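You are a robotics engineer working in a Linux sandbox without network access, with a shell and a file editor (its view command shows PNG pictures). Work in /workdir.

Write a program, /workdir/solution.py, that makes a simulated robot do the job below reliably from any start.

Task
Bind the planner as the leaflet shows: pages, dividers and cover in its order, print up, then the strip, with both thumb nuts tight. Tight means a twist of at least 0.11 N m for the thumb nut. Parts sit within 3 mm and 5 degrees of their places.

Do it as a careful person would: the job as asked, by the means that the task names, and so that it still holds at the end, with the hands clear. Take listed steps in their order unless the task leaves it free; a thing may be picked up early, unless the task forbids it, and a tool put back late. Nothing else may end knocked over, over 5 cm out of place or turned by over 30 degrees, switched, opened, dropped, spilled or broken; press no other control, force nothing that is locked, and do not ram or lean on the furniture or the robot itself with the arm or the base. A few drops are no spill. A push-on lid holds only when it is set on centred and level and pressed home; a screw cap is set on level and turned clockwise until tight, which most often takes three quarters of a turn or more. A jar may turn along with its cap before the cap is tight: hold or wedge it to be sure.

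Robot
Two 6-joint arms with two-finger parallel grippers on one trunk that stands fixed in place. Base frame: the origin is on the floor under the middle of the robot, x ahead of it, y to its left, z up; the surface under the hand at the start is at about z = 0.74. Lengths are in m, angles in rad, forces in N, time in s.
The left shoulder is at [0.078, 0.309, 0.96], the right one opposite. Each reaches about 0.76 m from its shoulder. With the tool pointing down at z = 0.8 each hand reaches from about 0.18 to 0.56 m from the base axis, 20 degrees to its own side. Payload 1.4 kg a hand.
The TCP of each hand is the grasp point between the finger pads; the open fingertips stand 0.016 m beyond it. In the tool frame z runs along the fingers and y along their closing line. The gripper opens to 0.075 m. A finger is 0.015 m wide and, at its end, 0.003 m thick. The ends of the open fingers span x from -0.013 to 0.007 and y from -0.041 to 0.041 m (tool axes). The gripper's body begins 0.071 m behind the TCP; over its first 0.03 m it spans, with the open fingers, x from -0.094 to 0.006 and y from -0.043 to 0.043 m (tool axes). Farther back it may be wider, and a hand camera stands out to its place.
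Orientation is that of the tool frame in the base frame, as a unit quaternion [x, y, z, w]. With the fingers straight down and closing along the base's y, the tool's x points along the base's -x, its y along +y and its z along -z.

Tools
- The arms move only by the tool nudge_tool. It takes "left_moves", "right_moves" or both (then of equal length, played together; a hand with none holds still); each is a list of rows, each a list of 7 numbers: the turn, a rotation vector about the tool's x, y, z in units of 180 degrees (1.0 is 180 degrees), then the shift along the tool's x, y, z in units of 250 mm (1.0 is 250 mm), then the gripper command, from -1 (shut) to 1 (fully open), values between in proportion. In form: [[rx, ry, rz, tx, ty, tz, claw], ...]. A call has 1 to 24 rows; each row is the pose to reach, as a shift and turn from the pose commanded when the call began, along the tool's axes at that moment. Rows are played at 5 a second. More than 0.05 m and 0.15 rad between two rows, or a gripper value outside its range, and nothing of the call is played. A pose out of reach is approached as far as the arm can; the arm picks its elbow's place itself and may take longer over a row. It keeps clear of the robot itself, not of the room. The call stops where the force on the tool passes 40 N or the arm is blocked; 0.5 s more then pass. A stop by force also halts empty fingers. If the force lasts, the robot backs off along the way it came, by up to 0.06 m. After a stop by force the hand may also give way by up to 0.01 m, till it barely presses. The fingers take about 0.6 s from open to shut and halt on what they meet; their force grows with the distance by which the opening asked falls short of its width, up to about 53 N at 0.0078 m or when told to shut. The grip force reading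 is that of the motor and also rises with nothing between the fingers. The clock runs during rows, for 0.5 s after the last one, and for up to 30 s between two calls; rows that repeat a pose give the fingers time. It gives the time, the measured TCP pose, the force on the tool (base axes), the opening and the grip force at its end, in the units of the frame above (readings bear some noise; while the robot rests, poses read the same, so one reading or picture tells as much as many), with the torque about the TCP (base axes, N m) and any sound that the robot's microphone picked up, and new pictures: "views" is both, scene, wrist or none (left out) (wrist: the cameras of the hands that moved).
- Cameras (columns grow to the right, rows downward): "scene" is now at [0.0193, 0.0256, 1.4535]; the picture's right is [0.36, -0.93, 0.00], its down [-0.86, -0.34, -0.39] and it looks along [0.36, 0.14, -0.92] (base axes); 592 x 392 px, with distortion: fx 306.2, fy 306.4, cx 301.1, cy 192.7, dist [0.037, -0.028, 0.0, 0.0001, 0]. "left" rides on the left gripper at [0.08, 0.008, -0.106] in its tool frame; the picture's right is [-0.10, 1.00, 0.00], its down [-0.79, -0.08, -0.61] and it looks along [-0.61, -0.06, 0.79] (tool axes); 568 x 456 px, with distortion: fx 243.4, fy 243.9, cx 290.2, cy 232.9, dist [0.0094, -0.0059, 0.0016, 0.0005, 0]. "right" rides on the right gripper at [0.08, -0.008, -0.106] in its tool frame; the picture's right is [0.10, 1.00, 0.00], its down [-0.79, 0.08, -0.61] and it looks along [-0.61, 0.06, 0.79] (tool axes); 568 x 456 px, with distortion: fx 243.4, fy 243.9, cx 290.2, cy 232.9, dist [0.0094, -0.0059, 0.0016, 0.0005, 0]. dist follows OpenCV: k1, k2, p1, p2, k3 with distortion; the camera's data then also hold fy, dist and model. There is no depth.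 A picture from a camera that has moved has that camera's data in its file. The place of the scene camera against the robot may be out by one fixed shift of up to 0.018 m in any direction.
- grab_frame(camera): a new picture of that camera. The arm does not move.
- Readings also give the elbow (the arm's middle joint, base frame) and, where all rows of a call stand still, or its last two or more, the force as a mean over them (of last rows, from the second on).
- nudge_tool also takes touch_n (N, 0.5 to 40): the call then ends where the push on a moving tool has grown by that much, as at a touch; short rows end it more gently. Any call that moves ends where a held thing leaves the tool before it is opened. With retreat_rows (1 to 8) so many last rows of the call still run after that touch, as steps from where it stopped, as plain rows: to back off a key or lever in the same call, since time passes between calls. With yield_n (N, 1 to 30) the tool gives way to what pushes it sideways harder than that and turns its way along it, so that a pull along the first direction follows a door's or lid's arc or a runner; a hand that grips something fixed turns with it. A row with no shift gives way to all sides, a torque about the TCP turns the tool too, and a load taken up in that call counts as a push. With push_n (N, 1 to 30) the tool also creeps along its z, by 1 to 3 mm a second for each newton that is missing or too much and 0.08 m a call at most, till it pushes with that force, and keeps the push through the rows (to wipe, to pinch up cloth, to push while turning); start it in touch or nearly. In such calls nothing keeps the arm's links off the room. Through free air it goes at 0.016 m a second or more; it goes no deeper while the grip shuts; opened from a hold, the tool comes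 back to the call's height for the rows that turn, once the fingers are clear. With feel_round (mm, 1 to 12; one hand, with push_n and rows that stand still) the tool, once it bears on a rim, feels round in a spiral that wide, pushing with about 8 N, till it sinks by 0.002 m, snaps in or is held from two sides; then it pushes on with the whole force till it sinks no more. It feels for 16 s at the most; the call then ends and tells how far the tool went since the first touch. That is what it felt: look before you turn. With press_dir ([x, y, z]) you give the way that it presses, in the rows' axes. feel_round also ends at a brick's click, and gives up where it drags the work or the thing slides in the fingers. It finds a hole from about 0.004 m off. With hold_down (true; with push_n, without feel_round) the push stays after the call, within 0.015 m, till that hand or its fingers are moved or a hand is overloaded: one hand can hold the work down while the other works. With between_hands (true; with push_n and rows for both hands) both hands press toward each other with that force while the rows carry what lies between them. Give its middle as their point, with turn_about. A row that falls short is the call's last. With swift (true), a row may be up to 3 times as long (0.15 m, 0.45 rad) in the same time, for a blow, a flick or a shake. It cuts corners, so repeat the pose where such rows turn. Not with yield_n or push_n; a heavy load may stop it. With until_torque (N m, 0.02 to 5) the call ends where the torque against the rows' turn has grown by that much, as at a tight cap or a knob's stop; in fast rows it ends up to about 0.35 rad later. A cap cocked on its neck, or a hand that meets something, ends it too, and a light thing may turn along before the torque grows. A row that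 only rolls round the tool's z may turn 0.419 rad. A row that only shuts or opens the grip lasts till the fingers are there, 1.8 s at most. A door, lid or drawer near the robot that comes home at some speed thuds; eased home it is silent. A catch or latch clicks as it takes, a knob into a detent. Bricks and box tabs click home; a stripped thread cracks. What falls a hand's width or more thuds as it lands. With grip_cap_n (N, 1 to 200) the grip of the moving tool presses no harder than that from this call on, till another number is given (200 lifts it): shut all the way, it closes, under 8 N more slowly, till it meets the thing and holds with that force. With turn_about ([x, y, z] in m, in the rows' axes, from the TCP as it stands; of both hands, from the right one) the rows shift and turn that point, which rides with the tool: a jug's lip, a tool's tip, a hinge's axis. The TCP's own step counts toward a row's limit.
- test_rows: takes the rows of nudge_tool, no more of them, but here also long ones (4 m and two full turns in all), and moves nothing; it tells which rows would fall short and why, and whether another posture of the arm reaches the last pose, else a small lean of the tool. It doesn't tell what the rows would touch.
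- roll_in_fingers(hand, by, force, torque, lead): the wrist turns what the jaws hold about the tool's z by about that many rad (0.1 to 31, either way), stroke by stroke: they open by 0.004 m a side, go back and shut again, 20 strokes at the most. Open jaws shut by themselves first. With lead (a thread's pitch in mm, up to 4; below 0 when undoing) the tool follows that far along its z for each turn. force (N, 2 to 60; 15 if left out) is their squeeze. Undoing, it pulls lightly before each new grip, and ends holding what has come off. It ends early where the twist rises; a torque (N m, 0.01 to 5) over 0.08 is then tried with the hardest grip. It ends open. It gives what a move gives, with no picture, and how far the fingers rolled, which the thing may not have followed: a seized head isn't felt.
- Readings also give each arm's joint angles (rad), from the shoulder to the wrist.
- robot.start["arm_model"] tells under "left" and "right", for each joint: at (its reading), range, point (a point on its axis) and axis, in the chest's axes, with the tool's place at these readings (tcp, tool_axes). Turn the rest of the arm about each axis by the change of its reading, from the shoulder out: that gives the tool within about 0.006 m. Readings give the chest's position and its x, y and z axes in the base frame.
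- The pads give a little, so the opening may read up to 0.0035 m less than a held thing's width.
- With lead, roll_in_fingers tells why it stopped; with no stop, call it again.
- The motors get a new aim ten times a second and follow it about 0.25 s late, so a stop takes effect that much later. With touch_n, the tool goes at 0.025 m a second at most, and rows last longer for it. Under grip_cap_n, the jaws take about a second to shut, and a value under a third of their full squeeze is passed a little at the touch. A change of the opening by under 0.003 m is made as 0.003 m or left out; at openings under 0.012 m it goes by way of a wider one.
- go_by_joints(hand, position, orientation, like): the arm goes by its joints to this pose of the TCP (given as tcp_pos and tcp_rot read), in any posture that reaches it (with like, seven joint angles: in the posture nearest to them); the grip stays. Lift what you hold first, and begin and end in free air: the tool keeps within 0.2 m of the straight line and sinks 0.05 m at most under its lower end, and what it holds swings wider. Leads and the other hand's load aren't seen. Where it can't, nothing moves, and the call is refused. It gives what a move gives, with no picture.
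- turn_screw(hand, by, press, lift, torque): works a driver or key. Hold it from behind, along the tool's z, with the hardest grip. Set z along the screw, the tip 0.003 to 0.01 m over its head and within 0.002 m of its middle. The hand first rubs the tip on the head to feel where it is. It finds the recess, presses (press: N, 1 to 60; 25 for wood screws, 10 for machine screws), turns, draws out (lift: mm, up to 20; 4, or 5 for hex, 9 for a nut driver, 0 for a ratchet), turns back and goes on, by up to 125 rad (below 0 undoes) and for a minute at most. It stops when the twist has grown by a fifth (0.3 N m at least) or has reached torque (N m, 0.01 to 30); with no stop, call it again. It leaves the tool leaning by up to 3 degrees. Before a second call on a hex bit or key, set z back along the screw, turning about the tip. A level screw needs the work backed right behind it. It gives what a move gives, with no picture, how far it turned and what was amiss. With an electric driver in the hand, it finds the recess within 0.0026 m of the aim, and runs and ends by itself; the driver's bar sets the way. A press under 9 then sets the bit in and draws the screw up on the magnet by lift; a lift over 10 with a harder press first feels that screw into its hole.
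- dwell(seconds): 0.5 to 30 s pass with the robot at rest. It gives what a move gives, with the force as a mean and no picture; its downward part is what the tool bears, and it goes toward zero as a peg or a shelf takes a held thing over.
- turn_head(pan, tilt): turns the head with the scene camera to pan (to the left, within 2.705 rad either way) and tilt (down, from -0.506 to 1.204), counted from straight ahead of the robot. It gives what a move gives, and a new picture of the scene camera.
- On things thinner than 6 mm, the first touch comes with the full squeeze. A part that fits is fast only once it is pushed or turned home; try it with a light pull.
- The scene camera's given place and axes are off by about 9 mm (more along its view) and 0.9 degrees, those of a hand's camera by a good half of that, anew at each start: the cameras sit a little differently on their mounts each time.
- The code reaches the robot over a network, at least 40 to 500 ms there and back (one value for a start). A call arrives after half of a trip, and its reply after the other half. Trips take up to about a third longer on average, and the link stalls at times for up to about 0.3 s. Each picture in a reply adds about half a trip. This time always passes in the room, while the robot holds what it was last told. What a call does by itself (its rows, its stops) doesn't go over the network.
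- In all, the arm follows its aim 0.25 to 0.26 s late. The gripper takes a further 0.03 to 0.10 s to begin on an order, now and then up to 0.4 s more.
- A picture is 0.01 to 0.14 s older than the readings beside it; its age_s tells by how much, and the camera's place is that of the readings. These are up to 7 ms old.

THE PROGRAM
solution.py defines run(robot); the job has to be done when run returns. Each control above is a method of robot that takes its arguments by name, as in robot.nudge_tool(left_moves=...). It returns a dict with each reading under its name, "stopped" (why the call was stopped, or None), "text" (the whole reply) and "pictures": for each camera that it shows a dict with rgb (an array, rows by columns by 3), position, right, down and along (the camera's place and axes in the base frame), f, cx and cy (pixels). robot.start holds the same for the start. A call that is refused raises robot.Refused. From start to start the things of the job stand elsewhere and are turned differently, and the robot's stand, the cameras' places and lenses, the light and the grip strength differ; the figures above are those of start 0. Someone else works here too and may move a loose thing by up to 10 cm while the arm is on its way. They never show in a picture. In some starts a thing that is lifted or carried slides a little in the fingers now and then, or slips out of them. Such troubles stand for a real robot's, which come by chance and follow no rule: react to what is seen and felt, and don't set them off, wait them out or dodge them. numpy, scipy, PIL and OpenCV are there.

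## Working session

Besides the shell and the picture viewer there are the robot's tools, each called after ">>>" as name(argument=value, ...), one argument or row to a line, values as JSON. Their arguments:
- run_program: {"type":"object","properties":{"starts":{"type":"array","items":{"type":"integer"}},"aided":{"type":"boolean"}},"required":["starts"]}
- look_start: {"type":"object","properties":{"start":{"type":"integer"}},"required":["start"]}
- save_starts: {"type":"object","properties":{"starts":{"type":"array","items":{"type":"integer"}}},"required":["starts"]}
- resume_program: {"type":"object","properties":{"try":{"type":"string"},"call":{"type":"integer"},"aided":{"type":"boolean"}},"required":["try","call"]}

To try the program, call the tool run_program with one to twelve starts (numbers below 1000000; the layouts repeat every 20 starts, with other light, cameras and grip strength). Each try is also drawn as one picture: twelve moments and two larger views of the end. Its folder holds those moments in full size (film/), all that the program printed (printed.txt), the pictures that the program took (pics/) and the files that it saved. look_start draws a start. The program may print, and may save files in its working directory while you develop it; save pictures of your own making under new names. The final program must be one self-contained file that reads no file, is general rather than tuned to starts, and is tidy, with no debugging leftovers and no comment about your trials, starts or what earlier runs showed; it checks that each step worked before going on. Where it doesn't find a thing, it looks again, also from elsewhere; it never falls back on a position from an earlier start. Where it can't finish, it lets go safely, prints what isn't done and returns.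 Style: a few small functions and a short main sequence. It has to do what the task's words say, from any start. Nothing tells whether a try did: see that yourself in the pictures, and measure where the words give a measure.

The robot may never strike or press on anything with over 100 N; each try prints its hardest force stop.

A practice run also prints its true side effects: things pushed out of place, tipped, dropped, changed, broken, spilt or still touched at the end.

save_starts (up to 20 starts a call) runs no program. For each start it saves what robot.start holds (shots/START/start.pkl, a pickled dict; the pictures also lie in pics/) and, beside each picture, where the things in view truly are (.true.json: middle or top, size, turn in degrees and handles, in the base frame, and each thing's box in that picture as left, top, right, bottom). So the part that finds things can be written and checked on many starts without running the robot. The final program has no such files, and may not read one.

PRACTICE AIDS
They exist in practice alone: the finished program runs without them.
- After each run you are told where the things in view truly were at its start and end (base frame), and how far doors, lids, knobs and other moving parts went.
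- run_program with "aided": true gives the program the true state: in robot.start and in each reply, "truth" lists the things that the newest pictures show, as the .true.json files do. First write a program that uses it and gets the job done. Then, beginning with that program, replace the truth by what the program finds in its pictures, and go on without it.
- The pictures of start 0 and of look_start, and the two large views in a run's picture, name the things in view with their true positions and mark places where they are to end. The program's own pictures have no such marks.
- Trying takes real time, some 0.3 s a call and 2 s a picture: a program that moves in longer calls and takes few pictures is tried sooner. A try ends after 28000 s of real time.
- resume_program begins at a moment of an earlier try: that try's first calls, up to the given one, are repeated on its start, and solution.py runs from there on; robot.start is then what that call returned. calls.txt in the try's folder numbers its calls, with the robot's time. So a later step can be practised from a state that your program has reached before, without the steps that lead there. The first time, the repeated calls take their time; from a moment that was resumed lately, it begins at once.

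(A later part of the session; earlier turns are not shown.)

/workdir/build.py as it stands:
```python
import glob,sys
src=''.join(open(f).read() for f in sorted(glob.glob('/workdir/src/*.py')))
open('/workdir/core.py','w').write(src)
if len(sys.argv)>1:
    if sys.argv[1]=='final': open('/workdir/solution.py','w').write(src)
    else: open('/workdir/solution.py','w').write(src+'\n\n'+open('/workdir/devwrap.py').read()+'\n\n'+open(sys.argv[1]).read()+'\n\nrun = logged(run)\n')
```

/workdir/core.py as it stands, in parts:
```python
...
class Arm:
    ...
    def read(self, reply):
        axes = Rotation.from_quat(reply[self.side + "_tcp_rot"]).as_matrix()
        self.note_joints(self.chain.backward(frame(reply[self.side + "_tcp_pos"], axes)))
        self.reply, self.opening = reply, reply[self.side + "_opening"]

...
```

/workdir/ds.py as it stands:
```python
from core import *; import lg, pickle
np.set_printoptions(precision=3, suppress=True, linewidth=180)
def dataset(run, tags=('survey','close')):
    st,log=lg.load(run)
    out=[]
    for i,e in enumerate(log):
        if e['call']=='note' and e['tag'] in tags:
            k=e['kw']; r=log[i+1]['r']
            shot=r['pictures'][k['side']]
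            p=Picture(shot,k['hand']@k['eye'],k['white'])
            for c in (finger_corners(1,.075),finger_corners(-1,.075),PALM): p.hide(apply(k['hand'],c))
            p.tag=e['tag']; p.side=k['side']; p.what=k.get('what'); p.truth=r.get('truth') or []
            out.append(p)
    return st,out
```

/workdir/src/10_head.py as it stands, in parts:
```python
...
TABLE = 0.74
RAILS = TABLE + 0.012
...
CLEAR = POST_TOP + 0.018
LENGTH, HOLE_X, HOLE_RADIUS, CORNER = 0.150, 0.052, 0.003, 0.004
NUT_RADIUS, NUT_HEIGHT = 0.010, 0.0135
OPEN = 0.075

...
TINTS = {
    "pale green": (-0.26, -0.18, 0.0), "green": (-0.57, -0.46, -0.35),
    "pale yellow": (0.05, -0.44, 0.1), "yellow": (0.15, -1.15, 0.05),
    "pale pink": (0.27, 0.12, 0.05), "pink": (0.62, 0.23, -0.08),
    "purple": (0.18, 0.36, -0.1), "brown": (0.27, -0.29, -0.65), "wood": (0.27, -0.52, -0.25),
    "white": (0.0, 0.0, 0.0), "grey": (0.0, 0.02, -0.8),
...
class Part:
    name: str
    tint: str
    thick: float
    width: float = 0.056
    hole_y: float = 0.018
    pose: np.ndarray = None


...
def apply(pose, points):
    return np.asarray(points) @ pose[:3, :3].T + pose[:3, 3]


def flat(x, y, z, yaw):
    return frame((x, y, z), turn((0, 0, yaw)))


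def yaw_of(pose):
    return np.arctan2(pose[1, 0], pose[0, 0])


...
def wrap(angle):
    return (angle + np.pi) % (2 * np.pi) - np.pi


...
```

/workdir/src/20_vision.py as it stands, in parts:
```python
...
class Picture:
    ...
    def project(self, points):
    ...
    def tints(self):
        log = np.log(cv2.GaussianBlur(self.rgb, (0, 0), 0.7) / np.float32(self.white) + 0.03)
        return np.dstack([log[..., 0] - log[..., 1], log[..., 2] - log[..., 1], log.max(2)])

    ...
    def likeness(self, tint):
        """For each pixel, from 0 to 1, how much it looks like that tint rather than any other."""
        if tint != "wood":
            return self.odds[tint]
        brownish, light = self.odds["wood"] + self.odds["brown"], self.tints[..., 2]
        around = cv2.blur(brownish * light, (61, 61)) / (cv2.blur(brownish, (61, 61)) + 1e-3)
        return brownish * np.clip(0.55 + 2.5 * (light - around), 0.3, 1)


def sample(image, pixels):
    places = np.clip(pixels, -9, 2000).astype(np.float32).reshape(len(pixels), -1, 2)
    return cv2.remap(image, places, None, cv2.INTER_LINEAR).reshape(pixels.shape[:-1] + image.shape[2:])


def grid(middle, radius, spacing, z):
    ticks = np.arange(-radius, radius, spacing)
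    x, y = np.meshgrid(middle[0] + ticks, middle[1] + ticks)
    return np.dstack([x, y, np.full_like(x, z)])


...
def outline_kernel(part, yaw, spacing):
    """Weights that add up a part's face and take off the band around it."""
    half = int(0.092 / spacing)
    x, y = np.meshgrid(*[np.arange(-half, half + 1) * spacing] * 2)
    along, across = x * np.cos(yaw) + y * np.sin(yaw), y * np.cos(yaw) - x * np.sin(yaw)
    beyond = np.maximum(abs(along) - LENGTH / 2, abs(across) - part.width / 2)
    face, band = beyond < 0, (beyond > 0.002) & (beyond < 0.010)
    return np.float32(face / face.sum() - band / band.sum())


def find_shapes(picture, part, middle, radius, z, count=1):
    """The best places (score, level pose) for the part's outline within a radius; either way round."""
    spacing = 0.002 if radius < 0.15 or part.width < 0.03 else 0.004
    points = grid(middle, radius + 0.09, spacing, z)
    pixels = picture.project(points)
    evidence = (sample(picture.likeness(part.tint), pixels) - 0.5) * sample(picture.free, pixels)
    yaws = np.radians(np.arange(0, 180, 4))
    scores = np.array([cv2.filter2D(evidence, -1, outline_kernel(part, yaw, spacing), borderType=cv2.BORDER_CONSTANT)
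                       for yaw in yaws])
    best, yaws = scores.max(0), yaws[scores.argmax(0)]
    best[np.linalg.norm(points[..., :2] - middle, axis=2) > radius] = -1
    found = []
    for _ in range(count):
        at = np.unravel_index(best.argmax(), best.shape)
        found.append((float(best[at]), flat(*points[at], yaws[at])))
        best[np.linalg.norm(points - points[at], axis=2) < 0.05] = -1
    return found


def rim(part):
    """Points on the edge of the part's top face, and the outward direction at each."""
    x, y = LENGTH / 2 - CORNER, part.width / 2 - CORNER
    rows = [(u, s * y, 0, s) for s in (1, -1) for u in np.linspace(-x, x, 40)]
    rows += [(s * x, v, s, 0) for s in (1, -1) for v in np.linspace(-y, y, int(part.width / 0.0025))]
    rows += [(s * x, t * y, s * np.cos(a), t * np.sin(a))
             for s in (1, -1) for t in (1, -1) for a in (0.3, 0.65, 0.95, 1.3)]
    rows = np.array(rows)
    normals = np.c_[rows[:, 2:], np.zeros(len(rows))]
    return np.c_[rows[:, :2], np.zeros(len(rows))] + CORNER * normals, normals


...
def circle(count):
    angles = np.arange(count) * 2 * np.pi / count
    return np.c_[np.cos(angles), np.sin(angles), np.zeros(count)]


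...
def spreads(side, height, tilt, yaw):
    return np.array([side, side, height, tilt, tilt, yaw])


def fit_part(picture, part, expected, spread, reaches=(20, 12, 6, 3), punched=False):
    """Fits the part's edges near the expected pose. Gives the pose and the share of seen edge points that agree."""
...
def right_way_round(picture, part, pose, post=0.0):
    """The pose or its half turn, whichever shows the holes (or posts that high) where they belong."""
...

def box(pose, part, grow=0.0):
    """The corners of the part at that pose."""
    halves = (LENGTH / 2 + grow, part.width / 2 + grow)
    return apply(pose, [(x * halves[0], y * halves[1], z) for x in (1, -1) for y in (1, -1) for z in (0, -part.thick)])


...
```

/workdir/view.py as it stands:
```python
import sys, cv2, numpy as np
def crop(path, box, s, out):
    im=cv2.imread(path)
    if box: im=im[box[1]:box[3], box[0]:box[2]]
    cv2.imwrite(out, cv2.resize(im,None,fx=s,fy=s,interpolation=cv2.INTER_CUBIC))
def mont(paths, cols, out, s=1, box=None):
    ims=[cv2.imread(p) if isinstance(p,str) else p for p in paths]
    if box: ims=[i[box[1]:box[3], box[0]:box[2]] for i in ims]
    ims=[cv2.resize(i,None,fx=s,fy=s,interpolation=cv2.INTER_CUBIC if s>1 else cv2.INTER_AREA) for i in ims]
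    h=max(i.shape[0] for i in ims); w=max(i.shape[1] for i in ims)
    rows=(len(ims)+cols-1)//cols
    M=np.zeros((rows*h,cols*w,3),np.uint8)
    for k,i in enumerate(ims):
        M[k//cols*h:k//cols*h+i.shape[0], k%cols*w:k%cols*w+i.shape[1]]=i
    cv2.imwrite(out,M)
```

```bash
cd /workdir && python3 - <<'EOF'
import re
p='src/10_head.py'; s=open(p).read()
s=s.replace('''LENGTH, HOLE_X, HOLE_RADIUS, CORNER = 0.150, 0.052, 0.003, 0.004
NUT_RADIUS, NUT_HEIGHT = 0.010, 0.0135
''','''HOLE_X, HOLE_Y, HOLE_RADIUS = 0.052, 0.018, 0.003
''')
s=s.replace('''    width: float = 0.056
    hole_y: float = 0.018
    pose''','''    length: float = 0.150
    width: float = 0.056
    corner: float = 0.004
    hole_y: float = HOLE_Y
    printed: bool = None
    pose''')
open(p,'w').write(s)
p='src/20_vision.py'; s=open(p).read()
s=s.replace('''        if tint != "wood":
''','''        if tint == "brass":
            return np.clip(-0.7 - 2 * self.tints[..., 1], 0, 1)
        if tint != "wood":
''')
s=s.replace('''    half = int(0.092 / spacing)
''','''    half = int((part.length / 2 + 0.017) / spacing)
''')
s=s.replace('''    beyond = np.maximum(abs(along) - LENGTH / 2, abs(across) - part.width / 2)
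''','''    beyond = np.hypot(np.maximum(abs(along) - part.length / 2 + part.corner, 0),
                      np.maximum(abs(across) - part.width / 2 + part.corner, 0)) - part.corner
''')
s=s.replace('''    yaws = np.radians(np.arange(0, 180, 4))
''','''    yaws = np.radians(np.arange(0, 180, 4 if part.length > part.width else 180))
''')
s=s.replace('''    x, y = LENGTH / 2 - CORNER, part.width / 2 - CORNER
''','''    if part.length == part.width:
        return part.corner * circle(40), circle(40)
    x, y = part.length / 2 - part.corner, part.width / 2 - part.corner
''').replace('+ CORNER * normals','+ part.corner * normals').replace('(LENGTH / 2 + grow','(part.length / 2 + grow')
open(p,'w').write(s)
EOF
python3 build.py
cat > t11.py <<'EOF'
from ds import *
import time
parts={'planner back cover':Part('back','purple',.0025),'planner front cover':Part('front','purple',.002),'binding strip':Part('strip','wood',.005,width=.018,hole_y=0)}
for c in ('green','yellow','pink'):
    parts[c+' page block']=Part(c+' block','pale '+c,.008); parts[c+' divider']=Part(c+' div',c,.002)
nut=Part('nut','brass',.0125,.02,.02,.01)
parts['thumb nut']=nut
for s in (0,3,6,9,12,15):
    st,P=dataset(f'015_start{s}',('survey',))
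    truth={}
    for p in P:
        for t in p.truth: truth.setdefault(t['name'],[]).append(t)
    print('start',s)
    for n,part in parts.items():
        row=[]
        for i,p in enumerate(P):
            z=(TABLE if n in('planner back cover','thumb nut') else RAILS)+part.thick
            ray=p.pose[:3,:3]@(0,-.3,1); mid=(p.pose[:3,3]+ray*(z-p.pose[2,3])/ray[2])[:2]
            for sc,F in find_shapes(p,part,mid,.3,z,3 if part is nut else 2):
                if sc<.25 or F[0,3]>.66: continue
                d=min(np.linalg.norm(np.array(t['centre'][:2])-F[:2,3]) for t in truth[n])
                if part is nut: row.append('%s%d:%.2f'%('' if d<.02 else 'X',i,sc)); continue
                G,q=fit_part(p,part,F,spreads(.01,.008,.02,.05),reaches=(8,4))
                pts=grid((0,0),.05,.002,0)*(1.2,.3,1)-(0,.004,0)
                px=p.project(apply(G,pts)); fr=sample(p.free,px)>.99
                L=sample(p.tints[...,0]+p.tints[...,1],px)[fr]
                pr=np.percentile(L,60)-np.percentile(L,5) if fr.any() else 0
                row.append('%s%d:%.2f/%.2f/%.0f'%('' if d<.02 else 'X',i,sc,q,(G[2,3]-z)*1e3)+('/p%.2f'%pr if part.tint=='purple' else ''))
        print('  %-12s'%part.name,' '.join(row))
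EOF
time python3 t11.py
```

```text
start 0
  back         X0:0.72/1.00/10/p0.48 X0:0.40/0.61/12/p0.47 X1:0.58/0.96/11/p0.50 X1:0.31/0.40/10/p0.49 2:0.69/0.99/3/p0.02 X2:0.47/0.45/3/p0.52 3:0.88/1.00/-1/p0.01 X3:0.64/1.00/1/p0.33 4:0.68/0.99/2/p0.13 X4:0.34/0.69/3/p0.15 X5:0.44/0.50/1/p0.50 X5:0.28/0.34/-3/p0.62 6:0.88/0.94/-3/p0.10 X6:0.49/0.45/-5/p0.51 7:0.85/0.98/2/p0.30 X7:0.48/0.51/5/p0.54
  front        0:0.80/1.00/-1/p0.48 X0:0.41/0.54/-2/p0.48 1:0.62/0.96/-1/p0.50 X1:0.31/0.50/4/p0.49 X2:0.64/0.99/-8/p0.02 X2:0.47/0.46/-7/p0.52 X3:0.83/1.00/-11/p0.01 3:0.64/1.00/-5/p0.32 X4:0.63/0.98/-1/p0.13 X4:0.32/0.69/1/p0.16 X5:0.43/0.53/-4/p0.50 X5:0.28/0.38/-6/p0.50 X6:0.83/0.95/-14/p0.10 X6:0.44/0.44/-13/p0.50 X7:0.81/0.99/-9/p0.30 X7:0.43/0.49/-2/p0.54
  strip        X0:0.27/0.05/-0 X0:0.27/0.40/-0 X3:0.49/0.54/-3 X3:0.49/0.53/4 4:0.52/0.87/-1 X4:0.44/0.54/7 5:0.49/0.99/-3 X5:0.38/0.44/2 X6:0.33/0.69/-1 X6:0.27/0.62/-2 X7:0.44/0.37/13 X7:0.32/0.22/5
  green block  0:0.76/1.00/-1 X0:0.48/0.43/-1 X1:0.26/0.05/-0 3:0.40/0.98/-5 X3:0.34/0.40/-5 X4:0.26/0.12/-1 X4:0.26/0.61/0 X6:0.26/0.72/1 X7:0.26/0.11/1
  green div    X0:0.26/0.14/-1 X0:0.26/0.61/1 X3:0.26/0.22/-1 X3:0.26/0.37/0 4:0.80/0.77/0 X4:0.48/0.46/0 X6:0.27/0.36/-1 X7:0.26/0.18/-1 X7:0.26/0.00/0
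  yellow block 0:0.60/1.00/1 X0:0.51/0.40/2 3:0.69/1.00/-7 X3:0.44/0.44/-5 X4:0.26/0.12/-1 X4:0.26/0.26/1 X6:0.37/0.42/-0 X7:0.35/0.54/0 X7:0.30/0.25/1
  yellow div   X0:0.26/0.14/-1 X0:0.26/0.61/1 3:0.92/0.96/1 X3:0.46/0.43/4 4:0.94/0.96/-1 X4:0.52/0.42/-1 X6:0.27/0.36/-1 7:0.70/0.94/0 X7:0.46/0.38/1
  pink block   0:0.88/0.99/-2 X0:0.49/0.44/-2 X1:0.27/0.15/-5 X1:0.26/0.05/-0 X3:0.31/0.55/-2 X3:0.30/0.55/4 X4:0.33/0.60/2 X4:0.32/0.54/4 X5:0.33/0.33/5 X7:0.33/0.31/-4 X7:0.26/0.24/-0
  pink div     X0:0.26/0.14/-1 X0:0.26/0.61/1 X3:0.28/0.33/-2 X3:0.26/0.22/-1 4:0.93/0.96/-1 X4:0.51/0.46/0 X7:0.26/0.18/-1 X7:0.26/0.00/0
  nut          X0:0.32 X0:0.31 X1:0.33 X1:0.32 2:0.75 3:0.64 X3:0.52 X3:0.47 4:0.79 4:0.77 X4:0.51 5:0.94 5:0.82 X5:0.56 6:0.81 6:0.51 7:0.75 7:0.74 X7:0.50
start 3
  back         X0:0.46/1.00/2/p0.27 X0:0.28/0.75/3/p0.48 X1:0.73/1.00/10/p0.51 X1:0.39/0.56/8/p0.50 2:0.92/0.99/-0/p0.08 X2:0.64/1.00/12/p0.52 3:0.75/0.99/2/p0.27 X3:0.45/0.59/5/p0.53 X4:0.26/0.25/2/p0.08 X4:0.25/0.18/-1/p0.11 5:0.88/0.98/1/p0.02 X5:0.49/0.50/1/p0.54 6:0.90/0.94/4/p0.03 X6:0.50/0.53/4/p0.57 7:0.58/0.87/4/p0.38 X7:0.42/0.54/4/p0.56
  front        0:0.47/1.00/-1/p0.27 X0:0.40/0.66/-0/p0.47 1:0.77/1.00/-1/p0.51 X1:0.42/0.56/0/p0.50 X2:0.86/0.99/-11/p0.08 2:0.76/1.00/1/p0.53 X3:0.71/1.00/-3/p0.28 X3:0.45/0.56/-4/p0.53 X4:0.26/0.32/-0/p0.09 X4:0.25/0.22/-0/p0.22 X5:0.85/0.97/-10/p0.02 X5:0.45/0.51/-10/p0.55 X6:0.91/0.94/-6/p0.03 X6:0.49/0.56/-6/p0.57 X7:0.57/1.00/-6/p0.37 X7:0.41/0.56/-3/p0.56
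  strip        X0:0.27/0.12/-1 X0:0.25/0.20/1 X1:0.26/0.35/1 X2:0.42/0.59/1 X2:0.36/0.69/-4 X3:0.43/0.83/5 X3:0.28/0.70/6 X4:0.44/0.40/-4 X4:0.43/0.58/15 5:0.52/0.79/0 X5:0.38/0.71/13 X6:0.31/0.66/1 X6:0.27/0.55/1 X7:0.41/0.70/4 X7:0.33/0.59/4
  green block  0:0.96/0.99/-2 X0:0.51/0.55/-1 1:0.67/1.00/-1 X1:0.52/0.53/1 2:0.56/0.96/0 X2:0.49/0.58/1 3:0.94/0.99/-5 X3:0.52/0.38/0 X4:0.26/0.23/0 X4:0.26/0.22/-1 6:0.57/0.98/7 X6:0.31/0.58/-1 X7:0.28/0.73/10 X7:0.26/0.16/3
  green div    X0:0.26/0.56/-2 X0:0.26/0.16/0 X3:0.26/0.33/2 X3:0.26/0.45/-1 4:0.80/1.00/-1 X4:0.51/0.51/-0 5:0.64/0.79/0 X5:0.47/0.50/0 X6:0.27/0.36/-0 X7:0.26/0.16/-0 X7:0.26/0.16/0
  yellow block 0:0.92/0.99/-5 X0:0.51/0.55/-3 1:0.53/1.00/-3 X1:0.47/0.52/-3 2:0.73/1.00/0 X2:0.50/0.55/1 3:0.82/0.97/-1 X3:0.49/0.47/-1 X4:0.26/0.32/-2 6:0.70/0.99/6 X6:0.40/0.66/3 7:0.69/0.99/3 X7:0.31/0.60/2
  yellow div   X0:0.26/0.56/-2 X0:0.26/0.16/0 2:0.83/0.96/-2 X2:0.47/0.51/2 3:0.43/1.00/-0 X3:0.37/0.58/1 4:0.92/0.96/1 X4:0.48/0.51/3 5:0.94/0.95/1 X5:0.52/0.44/2 6:0.39/0.61/1 X6:0.33/0.35/2 7:0.96/0.94/0 X7:0.53/0.44/-0
  pink block   0:0.81/0.98/-0 X0:0.52/0.53/1 1:0.77/1.00/1 X1:0.50/0.50/2 2:0.33/0.96/1 3:0.87/0.98/-1 X3:0.37/0.59/0 X4:0.32/0.44/0 X4:0.26/0.26/-0 X6:0.26/0.53/-0 X7:0.26/0.15/0 X7:0.25/0.12/2
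  pink div     X0:0.26/0.56/-2 X0:0.26/0.16/0 X3:0.26/0.33/2 X3:0.26/0.45/-1 4:0.91/0.95/1 X4:0.53/0.54/2 5:0.81/0.79/1 X5:0.46/0.46/2 X6:0.27/0.36/-0 7:0.34/1.00/-0 X7:0.29/0.57/2
  nut          X0:0.32 X0:0.32 X1:0.33 2:0.72 2:0.60 X2:0.47 3:0.51 3:0.50 X3:0.45 4:0.55 X4:0.49 X4:0.43 5:0.71 5:0.67 X5:0.51 6:0.60 X6:0.50 X6:0.46 7:0.66 7:0.60 X7:0.52
start 6
  back         X0:0.37/0.43/-3/p0.25 X0:0.28/0.69/3/p0.46 X1:0.67/1.00/12/p0.52 X1:0.40/0.54/10/p0.51 2:0.89/0.96/1/p0.02 X2:0.50/0.49/1/p0.56 3:0.86/1.00/-0/p0.13 X3:0.48/0.57/-0/p0.58 X4:0.26/0.16/-1/p0.02 X4:0.26/0.22/0/p0.07 X5:0.36/0.51/5/p0.56 6:0.87/1.00/3/p0.33 X6:0.47/0.49/7/p0.57 7:0.45/0.97/5/p0.38 X7:0.35/0.25/3/p0.55
  front        0:0.44/1.00/0/p0.52 X0:0.31/0.29/-9/p0.55 1:0.79/1.00/1/p0.52 X1:0.41/0.56/5/p0.51 X2:0.85/0.97/-10/p0.02 X2:0.49/0.82/-2/p0.32 X3:0.81/1.00/-10/p0.13 X3:0.44/0.56/-8/p0.58 X4:0.26/0.15/0/p0.03 X4:0.26/0.09/-0/p0.65 X5:0.48/0.56/0/p0.56 X6:0.85/1.00/-8/p0.33 X6:0.45/0.48/2/p0.57 X7:0.45/0.89/3/p0.37 X7:0.34/0.42/3/p0.55
  strip        X0:0.27/0.18/-1 X0:0.26/0.15/-0 2:0.57/0.92/1 X3:0.40/0.72/3 X3:0.39/0.68/5 X4:0.46/0.81/16 X4:0.44/0.69/6 5:0.51/0.90/-0 X5:0.37/0.47/-1 6:0.45/0.84/-0 X6:0.37/0.78/3 7:0.40/0.99/1 X7:0.39/0.66/-1
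  green block  0:0.92/0.98/0 X0:0.50/0.49/1 1:0.46/1.00/1 X1:0.40/0.62/1 X2:0.26/0.39/1 3:0.77/0.94/-4 X3:0.40/0.40/-3 X4:0.26/0.34/-4 X4:0.26/0.23/0 X6:0.26/0.22/1 X7:0.26/0.13/-1 X7:0.26/0.27/2
  green div    X0:0.26/0.27/-2 X0:0.26/0.26/1 X3:0.26/0.27/-1 X3:0.26/0.03/-1 4:0.97/0.96/-0 X4:0.54/0.51/1 5:0.56/0.63/0 X5:0.49/0.54/1 X6:0.26/0.27/1 7:0.35/0.56/1 X7:0.27/0.23/0
  yellow block 0:0.91/0.99/-0 X0:0.47/0.51/0 1:0.40/1.00/1 X1:0.37/0.22/-4 2:0.29/0.98/-3 X2:0.29/0.26/-0 3:0.93/0.99/-5 X3:0.51/0.53/-5 X4:0.26/0.31/-4 X4:0.26/0.15/-1 X6:0.30/0.38/-1 X6:0.30/0.28/1 X7:0.34/0.22/-3 7:0.27/0.98/9
  yellow div   X0:0.26/0.27/-2 X0:0.26/0.26/1 2:0.77/0.79/4 X2:0.44/0.43/5 3:0.56/1.00/1 X3:0.44/0.47/4 4:0.59/0.99/2 X4:0.50/0.50/3 5:0.73/0.75/1 X5:0.44/0.44/1 6:0.63/0.60/3 X6:0.45/0.39/3 7:0.97/0.96/4 X7:0.54/0.46/5
  pink block   0:0.88/0.99/-1 X0:0.49/0.47/1 1:0.50/1.00/-3 X1:0.43/0.48/-2 X2:0.30/0.38/-4 X2:0.29/0.33/7 X3:0.38/0.28/1 X3:0.28/0.41/1 X4:0.34/0.44/2 X4:0.26/0.12/1 X5:0.35/0.41/0 X6:0.35/0.34/2 X7:0.35/0.29/-1 X7:0.26/0.13/-1
  pink div     X0:0.26/0.27/-2 X0:0.26/0.26/1 2:0.69/0.77/3 X2:0.39/0.46/4 3:0.60/0.99/4 X3:0.42/0.59/5 4:0.91/0.92/-0 X4:0.49/0.46/1 5:0.73/0.73/0 X5:0.46/0.46/0 X6:0.26/0.27/1 7:0.91/0.95/1 X7:0.54/0.44/2
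  nut          X0:0.32 X0:0.31 X1:0.33 2:0.73 2:0.72 X2:0.49 3:0.73 3:0.71 X3:0.55 4:0.73 X4:0.51 X4:0.38 5:0.78 5:0.76 X5:0.48 6:0.72 6:0.72 X6:0.49 7:0.73 7:0.65 X7:0.52
start 9
  back         X0:0.52/1.00/12/p0.29 X0:0.41/0.54/5/p0.50 X1:0.69/1.00/12/p0.52 X1:0.41/0.49/12/p0.51 2:0.90/0.99/1/p0.09 X2:0.64/0.99/10/p0.53 3:0.85/1.00/-1/p0.22 X3:0.70/1.00/9/p0.51 X4:0.26/0.50/0/p0.09 X4:0.26/0.26/-0/p0.11 X5:0.66/0.59/1/p0.56 X5:0.33/0.46/2/p0.57 6:0.95/0.98/2/p0.03 X6:0.52/0.46/-4/p0.57 7:0.43/1.00/3/p0.02 X7:0.31/0.22/1/p0.57
  front        0:0.60/1.00/1/p0.29 X0:0.42/0.62/-0/p0.50 1:0.82/1.00/0/p0.52 X1:0.41/0.56/6/p0.48 X2:0.84/0.97/-9/p0.09 2:0.72/0.99/0/p0.53 X3:0.79/1.00/-11/p0.23 3:0.79/1.00/-1/p0.51 X4:0.26/0.30/-1/p0.10 X4:0.26/0.33/1/p0.09 X5:0.80/0.98/-14/p0.03 X5:0.44/0.49/-4/p0.57 X6:0.90/0.99/-9/p0.03 X6:0.50/0.49/-2/p0.56 X7:0.43/0.99/-7/p0.02 X7:0.30/0.43/0/p0.57
  strip        X0:0.27/0.25/-0 X0:0.27/0.05/0 X1:0.27/0.00/0 X2:0.32/0.53/-2 X2:0.28/0.58/-1 X3:0.46/0.70/3 X3:0.40/0.50/6 X4:0.46/0.64/-6 X4:0.41/0.55/-19 5:0.57/0.92/-2 X5:0.37/0.45/0 X6:0.41/0.64/-2 X7:0.38/0.63/2 X7:0.31/0.52/5
  green block  0:0.97/1.00/0 X0:0.48/0.68/0 X1:0.27/0.86/-1 3:0.87/0.98/-2 X3:0.51/0.46/-1 X4:0.26/0.27/-4 X4:0.26/0.45/-0 X5:0.26/0.62/-0 X6:0.26/1.00/1 X7:0.29/0.76/-1 X7:0.26/0.02/0
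  green div    X0:0.26/0.18/-0 X0:0.26/0.40/1 X3:0.26/0.19/1 X3:0.25/0.34/-4 4:0.97/0.96/-1 X4:0.48/0.58/-1 X6:0.27/0.82/2 X7:0.26/0.00/0 X7:0.26/0.56/0
  yellow block 0:0.89/0.96/1 X0:0.50/0.44/2 X2:0.36/0.47/-2 3:0.94/1.00/-3 X3:0.51/0.56/-2 X4:0.26/0.41/-0 X4:0.26/0.16/-6 X5:0.26/0.62/-0 6:0.83/0.99/3 X6:0.41/0.51/-2 7:0.58/0.99/2 X7:0.39/0.66/-1
  yellow div   X0:0.26/0.18/-0 X0:0.26/0.40/1 X2:0.33/0.34/1 X2:0.31/0.29/-1 3:0.89/0.96/-1 X3:0.47/0.47/3 4:0.93/0.96/-2 X4:0.52/0.50/-1 5:0.41/0.63/-3 X5:0.35/0.40/-3 X6:0.27/0.82/2 7:0.65/0.93/1 X7:0.43/0.37/1
  pink block   0:0.94/1.00/1 X0:0.51/0.54/0 1:0.37/1.00/-1 X1:0.31/0.18/0 X2:0.37/0.43/1 X2:0.33/0.48/2 X3:0.28/0.78/3 X3:0.26/0.29/-1 X4:0.39/0.40/-1 X4:0.26/0.33/-0 X5:0.38/0.43/2 X5:0.32/0.35/-4 X6:0.34/0.30/-5 X6:0.27/0.32/-3 X7:0.35/0.41/-3 X7:0.28/0.31/1
  pink div     X0:0.26/0.18/-0 X0:0.26/0.40/1 X3:0.28/0.32/-5 X3:0.27/0.64/-6 4:0.97/0.96/-2 X4:0.53/0.47/-1 X6:0.27/0.82/2 X7:0.26/0.00/0 X7:0.26/0.56/0
  nut          X0:0.33 X0:0.29 X1:0.33 2:0.76 X2:0.49 X3:0.48 X3:0.42 X3:0.39 4:0.77 4:0.73 X4:0.51 5:0.88 X5:0.50 X5:0.43 6:0.79 X6:0.31 7:0.72 X7:0.50 X7:0.44
start 12
  back         X0:0.71/1.00/8/p0.49 0:0.59/0.99/-2/p0.03 X1:0.74/0.99/10/p0.54 X1:0.44/0.44/11/p0.51 3:0.88/0.98/-2/p0.03 X3:0.51/0.46/0/p0.56 X4:0.26/0.27/0/p0.01 X4:0.26/0.29/-0/p0.02 6:0.73/0.93/1/p0.11 X6:0.42/0.51/1/p0.47 7:0.29/0.86/2/p0.04 X7:0.28/0.50/1/p0.03
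  front        0:0.81/1.00/-2/p0.50 X0:0.56/0.99/-12/p0.03 1:0.84/0.99/-1/p0.54 X1:0.46/0.44/1/p0.51 X3:0.82/0.98/-13/p0.03 X3:0.46/0.49/-9/p0.57 X4:0.26/0.34/1/p0.07 X4:0.26/0.20/0/p0.02 X6:0.79/0.96/-7/p0.11 X6:0.45/0.49/-6/p0.47 X7:0.29/0.85/2/p0.04 X7:0.27/0.53/-0/p0.03
  strip        X0:0.26/0.00/0 X0:0.26/0.35/2 2:0.58/0.97/-2 X3:0.53/0.42/-13 X3:0.46/0.45/3 X4:0.51/0.42/10 X4:0.41/0.45/6 5:0.46/1.00/-7 X5:0.31/0.59/-4 7:0.55/0.69/-3 X7:0.42/0.55/12
  green block  0:0.91/0.89/-1 X0:0.47/0.49/-1 X1:0.26/0.11/-1 X2:0.26/0.26/0 X3:0.26/0.30/1 X4:0.26/0.49/0 X4:0.26/0.22/0 X6:0.27/0.46/-0 X7:0.27/0.35/-2 X7:0.26/0.25/-1
  green div    X0:0.26/0.35/-1 X0:0.26/0.35/-2 X1:0.26/0.09/-1 3:0.92/0.94/0 X3:0.51/0.59/5 4:0.93/0.96/-3 X4:0.49/0.54/-7 X6:0.27/0.45/0 7:0.35/0.71/0 X7:0.28/0.47/1
  yellow block 0:0.94/1.00/-2 X0:0.49/0.46/-2 X2:0.26/0.26/0 X3:0.26/0.32/2 X4:0.27/0.38/0 X4:0.26/0.22/0 X6:0.27/0.26/7 X7:0.26/0.50/-4 X7:0.26/0.25/-1
  yellow div   X0:0.26/0.35/-1 X0:0.26/0.35/-2 3:0.90/0.96/-1 X3:0.48/0.53/3 4:0.69/0.89/-8 X4:0.45/0.50/3 6:0.36/0.45/0 X6:0.31/0.41/-4 7:0.90/0.99/-1 X7:0.49/0.54/-1
  pink block   0:0.62/0.99/1 X0:0.40/0.49/4 X1:0.32/0.82/-1 X2:0.31/0.42/-6 X3:0.34/0.39/1 X3:0.27/0.41/-4 X4:0.26/0.49/0 X4:0.25/0.22/0 X5:0.33/0.41/-8 X6:0.33/0.47/4 X7:0.26/0.30/3 X7:0.25/0.40/2
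  pink div     X0:0.26/0.35/-1 X0:0.26/0.35/-2 X1:0.26/0.09/-1 3:0.90/0.95/-0 X3:0.49/0.47/4 4:0.92/0.96/-4 X4:0.45/0.55/-1 X6:0.27/0.45/0 7:0.94/0.96/-2 X7:0.55/0.57/-1
  nut          X0:0.32 X0:0.31 2:0.86 2:0.84 X2:0.33 3:0.75 3:0.62 X3:0.51 4:0.75 X4:0.44 X4:0.33 5:0.88 6:0.91 6:0.85 X6:0.50 7:0.82 7:0.79 X7:0.50
start 15
  back         X0:0.62/1.00/9/p0.42 X0:0.37/0.56/7/p0.53 X1:0.70/1.00/12/p0.56 X1:0.44/0.55/12/p0.54 2:0.95/0.99/0/p0.02 X2:0.65/0.99/9/p0.56 3:0.93/1.00/-3/p0.02 X3:0.70/1.00/7/p0.53 X4:0.26/0.27/-0/p0.04 X4:0.26/0.34/0/p0.01 5:0.87/0.99/2/p0.20 X5:0.44/0.52/2/p0.59 6:0.93/0.95/3/p0.03 X6:0.56/0.61/9/p0.47 7:0.49/0.91/1/p0.05 X7:0.26/0.20/0/p0.00
  front        0:0.69/1.00/-2/p0.44 X0:0.43/0.51/-2/p0.54 1:0.81/1.00/0/p0.56 X1:0.44/0.50/2/p0.54 X2:0.90/0.99/-11/p0.02 2:0.71/0.99/-2/p0.56 X3:0.89/1.00/-14/p0.02 3:0.80/1.00/-3/p0.53 X4:0.26/0.31/1/p0.20 X4:0.26/0.31/-0/p0.09 X5:0.83/0.99/-9/p0.21 X5:0.43/0.47/-8/p0.60 X6:0.87/0.96/-7/p0.03 6:0.60/0.99/7/p0.44 X7:0.48/1.00/-5/p0.04 X7:0.32/0.71/1/p0.46
  strip        X0:0.26/0.25/-0 X0:0.26/0.40/0 X2:0.39/0.41/-5 X2:0.31/0.46/-1 X3:0.40/0.75/-2 X3:0.39/0.88/6 X4:0.47/0.67/-2 X4:0.45/0.68/-4 5:0.54/0.85/1 X5:0.35/0.53/1 X7:0.43/0.46/7 X7:0.33/0.40/5
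  green block  0:0.97/1.00/-1 X0:0.53/0.64/-0 3:0.75/0.99/-1 X3:0.48/0.52/1 X4:0.26/0.29/-1 X4:0.26/0.16/0 X5:0.26/0.70/1 X6:0.26/0.27/-0 X7:0.26/0.20/1 X7:0.26/0.51/5
  green div    X0:0.26/0.06/1 X0:0.26/0.16/-1 X3:0.26/0.21/0 X3:0.26/0.07/-1 4:0.97/0.96/-0 X4:0.49/0.46/0 X6:0.27/0.29/0 X7:0.27/0.18/2 X7:0.26/0.15/-1
  yellow block 0:0.76/0.92/-4 X0:0.46/0.38/-6 3:0.91/0.99/-3 X3:0.50/0.48/-2 X4:0.25/0.22/-0 X4:0.25/0.36/-1 X5:0.26/0.65/0 X6:0.49/0.59/-1 X7:0.29/0.58/6 X7:0.26/0.20/1
  yellow div   X0:0.26/0.06/1 X0:0.26/0.16/-1 X2:0.58/0.83/2 X2:0.43/0.42/2 3:0.81/0.99/2 X3:0.45/0.45/3 4:0.72/1.01/0 X4:0.52/0.55/0 5:0.58/0.76/-0 X5:0.49/0.47/0 X6:0.27/0.29/0 7:0.89/0.96/0 X7:0.53/0.45/1
  pink block   0:0.93/1.00/-1 X0:0.50/0.46/0 X1:0.27/0.83/-0 X2:0.43/0.34/-7 X3:0.38/0.59/3 X3:0.37/0.98/2 X4:0.41/0.53/1 X4:0.39/0.37/-1 X5:0.36/0.23/2 X6:0.38/0.29/-2 X6:0.27/0.31/-2 X7:0.38/0.31/-1 X7:0.26/0.43/0
  pink div     X0:0.26/0.06/1 X0:0.26/0.16/-1 3:0.29/0.24/1 X3:0.26/0.21/0 4:0.94/0.96/-0 X4:0.52/0.47/0 5:0.42/0.61/-0 X5:0.37/0.49/-0 X6:0.27/0.29/0 X7:0.27/0.18/2 7:0.27/0.50/-1
  nut          X0:0.32 X0:0.31 X1:0.33 2:0.78 2:0.73 X2:0.48 X3:0.50 X3:0.41 X3:0.37 X4:0.54 X4:0.52 X4:0.39 5:0.86 5:0.85 X5:0.50 6:0.87 6:0.87 X6:0.59 7:0.78 7:0.76 X7:0.54
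real	6m31.261s
user	6m17.523s
sys	0m11.177s
```

```bash
cd /workdir && nproc && cat > t12.py <<'EOF'
from ds import *
from view import mont
ims=[]
for s,i in ((0,3),(0,5),(3,4),(3,5),(12,3),(12,7),(15,4),(15,5)):
    st,P=dataset(f'015_start{s}',('survey',)); p=P[i]
    g=lambda a:np.dstack([np.clip(a*255,0,255)]*3).astype(np.uint8)
    ims+=[p.rgb[:300,:,::-1].astype(np.uint8),g(p.likeness('wood')*p.free)[:300]]
    t=[t for t in p.truth if t['name']=='binding strip']
    if t:
        T=flat(*t[0]['centre'][:2],.757,np.radians(t[0]['yaw']))
        L=sample(p.tints,p.project(apply(T,[(x,y,0) for y in np.linspace(-.03,.03,21) for x in np.linspace(-.03,.03,9)]))).reshape(21,9,3).mean(1)
        print(s,i,'\n',L.T.round(2))
mont(ims,4,'v/b.png',.75)
EOF
python3 t12.py && echo ok
```

```text
2
0 3 
 [[ 0.28  0.28  0.28  0.28  0.28  0.29  0.29  0.26  0.25  0.27  0.28  0.26  0.24  0.24  0.29  0.31  0.3   0.29  0.3   0.3   0.31]
 [-0.3  -0.31 -0.31 -0.31 -0.32 -0.34 -0.37 -0.37 -0.38 -0.42 -0.44 -0.42 -0.37 -0.35 -0.38 -0.36 -0.33 -0.31 -0.31 -0.31 -0.31]
 [-0.43 -0.46 -0.51 -0.57 -0.64 -0.7  -0.63 -0.38 -0.18 -0.17 -0.18 -0.15 -0.11 -0.2  -0.47 -0.6  -0.59 -0.56 -0.54 -0.53 -0.54]]
0 5 
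 [[ 0.16  0.19  0.21  0.23  0.24  0.21  0.25  0.25  0.25  0.22  0.2   0.29  0.27  0.26  0.25  0.25  0.25  0.25  0.24  0.24  0.24]
 [-0.17 -0.2  -0.22 -0.26 -0.27 -0.32 -0.4  -0.41 -0.39 -0.35 -0.32 -0.44 -0.3  -0.28 -0.27 -0.28 -0.28 -0.27 -0.25 -0.25 -0.25]
 [-0.49 -0.61 -0.75 -0.86 -0.97 -0.34 -0.36 -0.37 -0.35 -0.29 -0.26 -1.13 -1.33 -1.05 -0.91 -0.84 -0.79 -0.75 -0.72 -0.66 -0.63]]
3 4 
 [[ 0.05  0.05  0.05  0.05  0.04  0.04  0.03  0.03  0.03  0.03  0.04  0.04  0.04  0.04  0.04  0.04  0.04  0.04  0.03  0.04  0.04]
 [-0.06 -0.06 -0.05 -0.05 -0.05 -0.05 -0.05 -0.04 -0.04 -0.03 -0.02 -0.02 -0.02 -0.02 -0.02 -0.02 -0.02 -0.03 -0.03 -0.03 -0.03]
 [-1.32 -1.32 -1.31 -1.31 -1.3  -1.31 -1.31 -1.32 -1.33 -1.33 -1.33 -1.34 -1.35 -1.35 -1.34 -1.34 -1.34 -1.35 -1.34 -1.34 -1.35]]
3 5 
 [[ 0.25  0.26  0.26  0.27  0.27  0.28  0.28  0.24  0.23  0.24  0.25  0.24  0.22  0.19  0.22  0.27  0.27  0.26  0.26  0.26  0.26]
 [-0.29 -0.29 -0.3  -0.3  -0.31 -0.32 -0.35 -0.34 -0.33 -0.37 -0.4  -0.39 -0.35 -0.3  -0.31 -0.35 -0.3  -0.28 -0.28 -0.27 -0.27]
 [-0.6  -0.64 -0.7  -0.78 -0.88 -1.01 -1.03 -0.73 -0.43 -0.33 -0.35 -0.34 -0.29 -0.26 -0.46 -0.76 -0.79 -0.75 -0.7  -0.66 -0.65]]
12 3 
 [[ 0.3   0.31  0.3   0.31  0.31  0.28  0.24  0.23  0.23  0.19  0.14  0.1   0.08  0.04 -0.01 -0.03 -0.04 -0.04 -0.04 -0.04 -0.03]
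 [-0.35 -0.35 -0.35 -0.36 -0.4  -0.39 -0.35 -0.35 -0.34 -0.28 -0.21 -0.14 -0.11 -0.07 -0.01  0.01  0.02  0.02  0.03  0.03  0.03]
 [-0.6  -0.65 -0.71 -0.8  -0.83 -0.63 -0.38 -0.37 -0.49 -0.58 -0.65 -0.75 -0.96 -1.1  -1.14 -1.14 -1.13 -1.12 -1.11 -1.09 -1.09]]
12 7 
 [[ 0.23  0.24  0.24  0.27  0.25  0.26  0.26  0.26  0.21  0.23  0.25  0.25  0.24  0.21  0.23  0.32  0.27  0.27  0.27  0.29  0.29]
 [-0.26 -0.27 -0.28 -0.28 -0.29 -0.28 -0.28 -0.33 -0.33 -0.36 -0.4  -0.39 -0.35 -0.31 -0.33 -0.37 -0.31 -0.31 -0.3  -0.3  -0.31]
 [-0.75 -0.76 -0.83 -0.91 -0.98 -1.09 -1.23 -1.15 -0.61 -0.39 -0.43 -0.42 -0.37 -0.29 -0.53 -1.02 -0.93 -0.84 -0.78 -0.74 -0.71]]
15 4 
 [[ 0.21  0.23  0.24  0.24  0.25  0.22  0.2   0.21  0.22  0.23  0.22  0.2   0.2   0.25  0.27  0.26  0.25  0.25  0.26  0.26  0.26]
 [-0.26 -0.26 -0.27 -0.28 -0.34 -0.33 -0.31 -0.33 -0.37 -0.38 -0.35 -0.3  -0.29 -0.34 -0.34 -0.3  -0.29 -0.29 -0.28 -0.28 -0.27]
 [-0.79 -0.87 -0.98 -1.09 -1.12 -0.84 -0.5  -0.36 -0.36 -0.36 -0.32 -0.27 -0.35 -0.62 -0.75 -0.72 -0.68 -0.65 -0.63 -0.62 -0.62]]
15 5 
 [[ 0.21  0.21  0.22  0.22  0.22  0.22  0.23  0.2   0.21  0.23  0.23  0.21  0.19  0.2   0.28  0.25  0.25  0.25  0.25  0.24  0.24]
 [-0.23 -0.24 -0.25 -0.24 -0.24 -0.25 -0.32 -0.31 -0.35 -0.39 -0.38 -0.34 -0.3  -0.29 -0.35 -0.3  -0.28 -0.28 -0.28 -0.27 -0.26]
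 [-0.58 -0.65 -0.71 -0.77 -0.86 -0.99 -1.06 -0.53 -0.34 -0.38 -0.37 -0.31 -0.25 -0.44 -1.01 -1.   -0.9  -0.83 -0.78 -0.74 -0.7 ]]
ok
```

View /workdir/v/b.png

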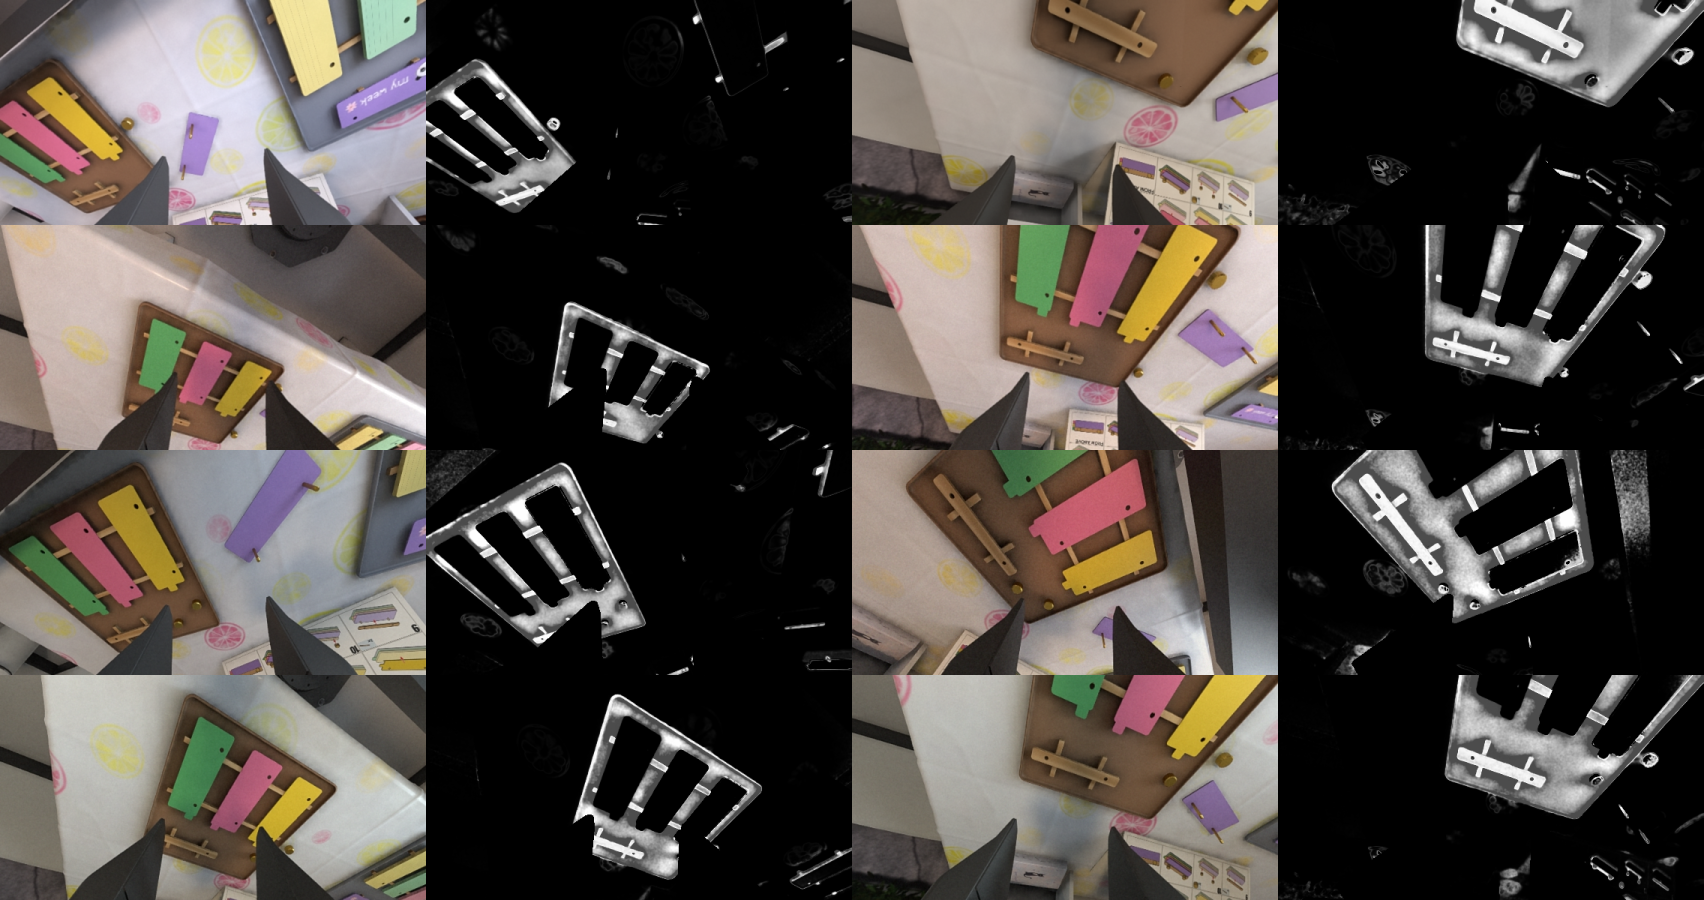

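```bash
cd /workdir && python3 - <<'EOF'
p='src/20_vision.py'; s=open(p).read()
s=s.replace('''        around = cv2.blur(brownish * light, (61, 61)) / (cv2.blur(brownish, (61, 61)) + 1e-3)
        return brownish * np.clip(0.55 + 2.5 * (light - around), 0.3, 1)
''','''        around = (cv2.blur(brownish * light, (71, 71)) + 0.3 * TINTS["brown"][2]) / (cv2.blur(brownish, (71, 71)) + 0.3)
        return brownish * np.clip(0.1 + 3.5 * (light - around), 0.3, 1)
''')
s=s.replace('''    spacing = 0.002 if radius < 0.15 or part.width < 0.03 else 0.004
''','''    spacing = 0.0025 if radius < 0.15 or part.width < 0.03 else 0.005
''')
s=s.replace('''def box(pose''','''def shows_print(picture, part, pose):
    """Whether there is white print on the part's face."""
    face = grid((0, 0), 0.5, 0.02, 0) * (part.length - 0.02, part.width - 0.014, 0)
    pixels = picture.project(apply(pose, face))
    rgb = sample(picture.rgb, pixels)[sample(picture.free, pixels) > 0.99]
    rgb = rgb / np.median(rgb, 0)
    return np.mean((rgb[:, 1] > 1.2 * rgb[:, 2]) & (rgb[:, 2] > 0.95))


def box(pose''')
open(p,'w').write(s)
EOF
python3 build.py
cat > t11.py <<'EOF'
from ds import *
parts={'planner back cover':Part('back','purple',.0025),'binding strip':Part('strip','wood',.005,width=.018,hole_y=0)}
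for s in (0,3,6,9,12,15):
    st,P=dataset(f'015_start{s}',('survey','close'))
    truth={}
    for p in P:
        for t in p.truth: truth.setdefault(t['name'],[]).append(t)
    for n,part in parts.items():
        row=[]
        for i,p in enumerate(P):
            z=(TABLE+.005 if n in('planner back cover','thumb nut') else RAILS)+part.thick
            ray=p.pose[:3,:3]@(0,-.3,1); mid=(p.pose[:3,3]+ray*(z-p.pose[2,3])/ray[2])[:2]
            for sc,F in find_shapes(p,part,mid,.25,z,2):
                if sc<.3 or F[0,3]>.66: continue
                d=min(np.linalg.norm(np.array(t['centre'][:2])-F[:2,3]) for t in truth[n])
                G,q=fit_part(p,part,F,spreads(.01,.008,.02,.05),reaches=(8,4))
                if part.tint=='purple':
                    if sc*q<.5: continue
                    T,m=right_way_round(p,part,G,.04 if d<.02 else 0)
                    t=truth[n if d<.02 else 'planner front cover'][0]
                    row.append('%s%.2f/%s%.2f'%('B' if d<.02 else 'F',shows_print(p,part,G),'+' if abs(wrap(yaw_of(T)-np.radians(t['yaw'])))<.2 else 'WRONG',m))
                elif sc*q>.2: row.append('%s%d:%.2f/%.2f'%('' if d<.02 else 'X',i,sc,q))
        print(s,part.name,' '.join(row))
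EOF
time python3 t11.py
```

```text
0 back F0.16/WRONG0.23 F0.17/WRONG0.02 B0.00/+0.23 B0.00/+0.41 B0.00/+0.25 B0.00/+0.05 B0.00/+0.32 B0.00/+0.07
0 strip 4:0.54/0.87 5:0.50/0.99 X5:0.39/0.53 X6:0.51/0.71 X6:0.45/0.63 8:0.52/0.78
3 back F0.16/WRONG0.38 B0.00/+0.28 F0.17/WRONG0.11 B0.00/+0.08 B0.00/+0.37 B0.00/+0.10 B0.00/+0.33 B0.00/+0.37
3 strip 5:0.49/0.80 8:0.53/0.99
6 back F0.17/WRONG0.13 B0.00/+0.38 B0.00/+0.33 B0.00/+0.03 B0.00/+0.20 B0.00/+0.22
6 strip 4:0.48/0.83 5:0.53/0.89 6:0.47/0.86 8:0.52/0.99
9 back F0.11/+0.13 F0.17/WRONG0.41 B0.00/+0.38 F0.17/WRONG0.09 B0.00/+0.38 B0.00/+0.35 B0.00/+0.08
9 strip 4:0.33/0.77 5:0.55/0.92 8:0.54/0.71 9:0.46/0.98
12 back F0.15/WRONG0.07 B0.00/+0.49 F0.17/WRONG0.30 F0.00/WRONG0.56 B0.00/+0.57 B0.00/+0.53
12 strip 5:0.48/1.00 X5:0.33/0.65 7:0.55/0.68 8:0.53/0.84 X8:0.34/0.65
15 back F0.17/WRONG0.36 F0.17/WRONG0.21 B0.00/+0.34 F0.18/WRONG0.38 B0.00/+0.17 F0.16/WRONG0.06 B0.00/+0.49 B0.00/+0.51 B0.00/+0.04
15 strip X4:0.41/0.54 X4:0.35/0.70 5:0.53/0.85 8:0.53/0.72
real	1m47.724s
user	1m51.967s
sys	0m2.015s
```

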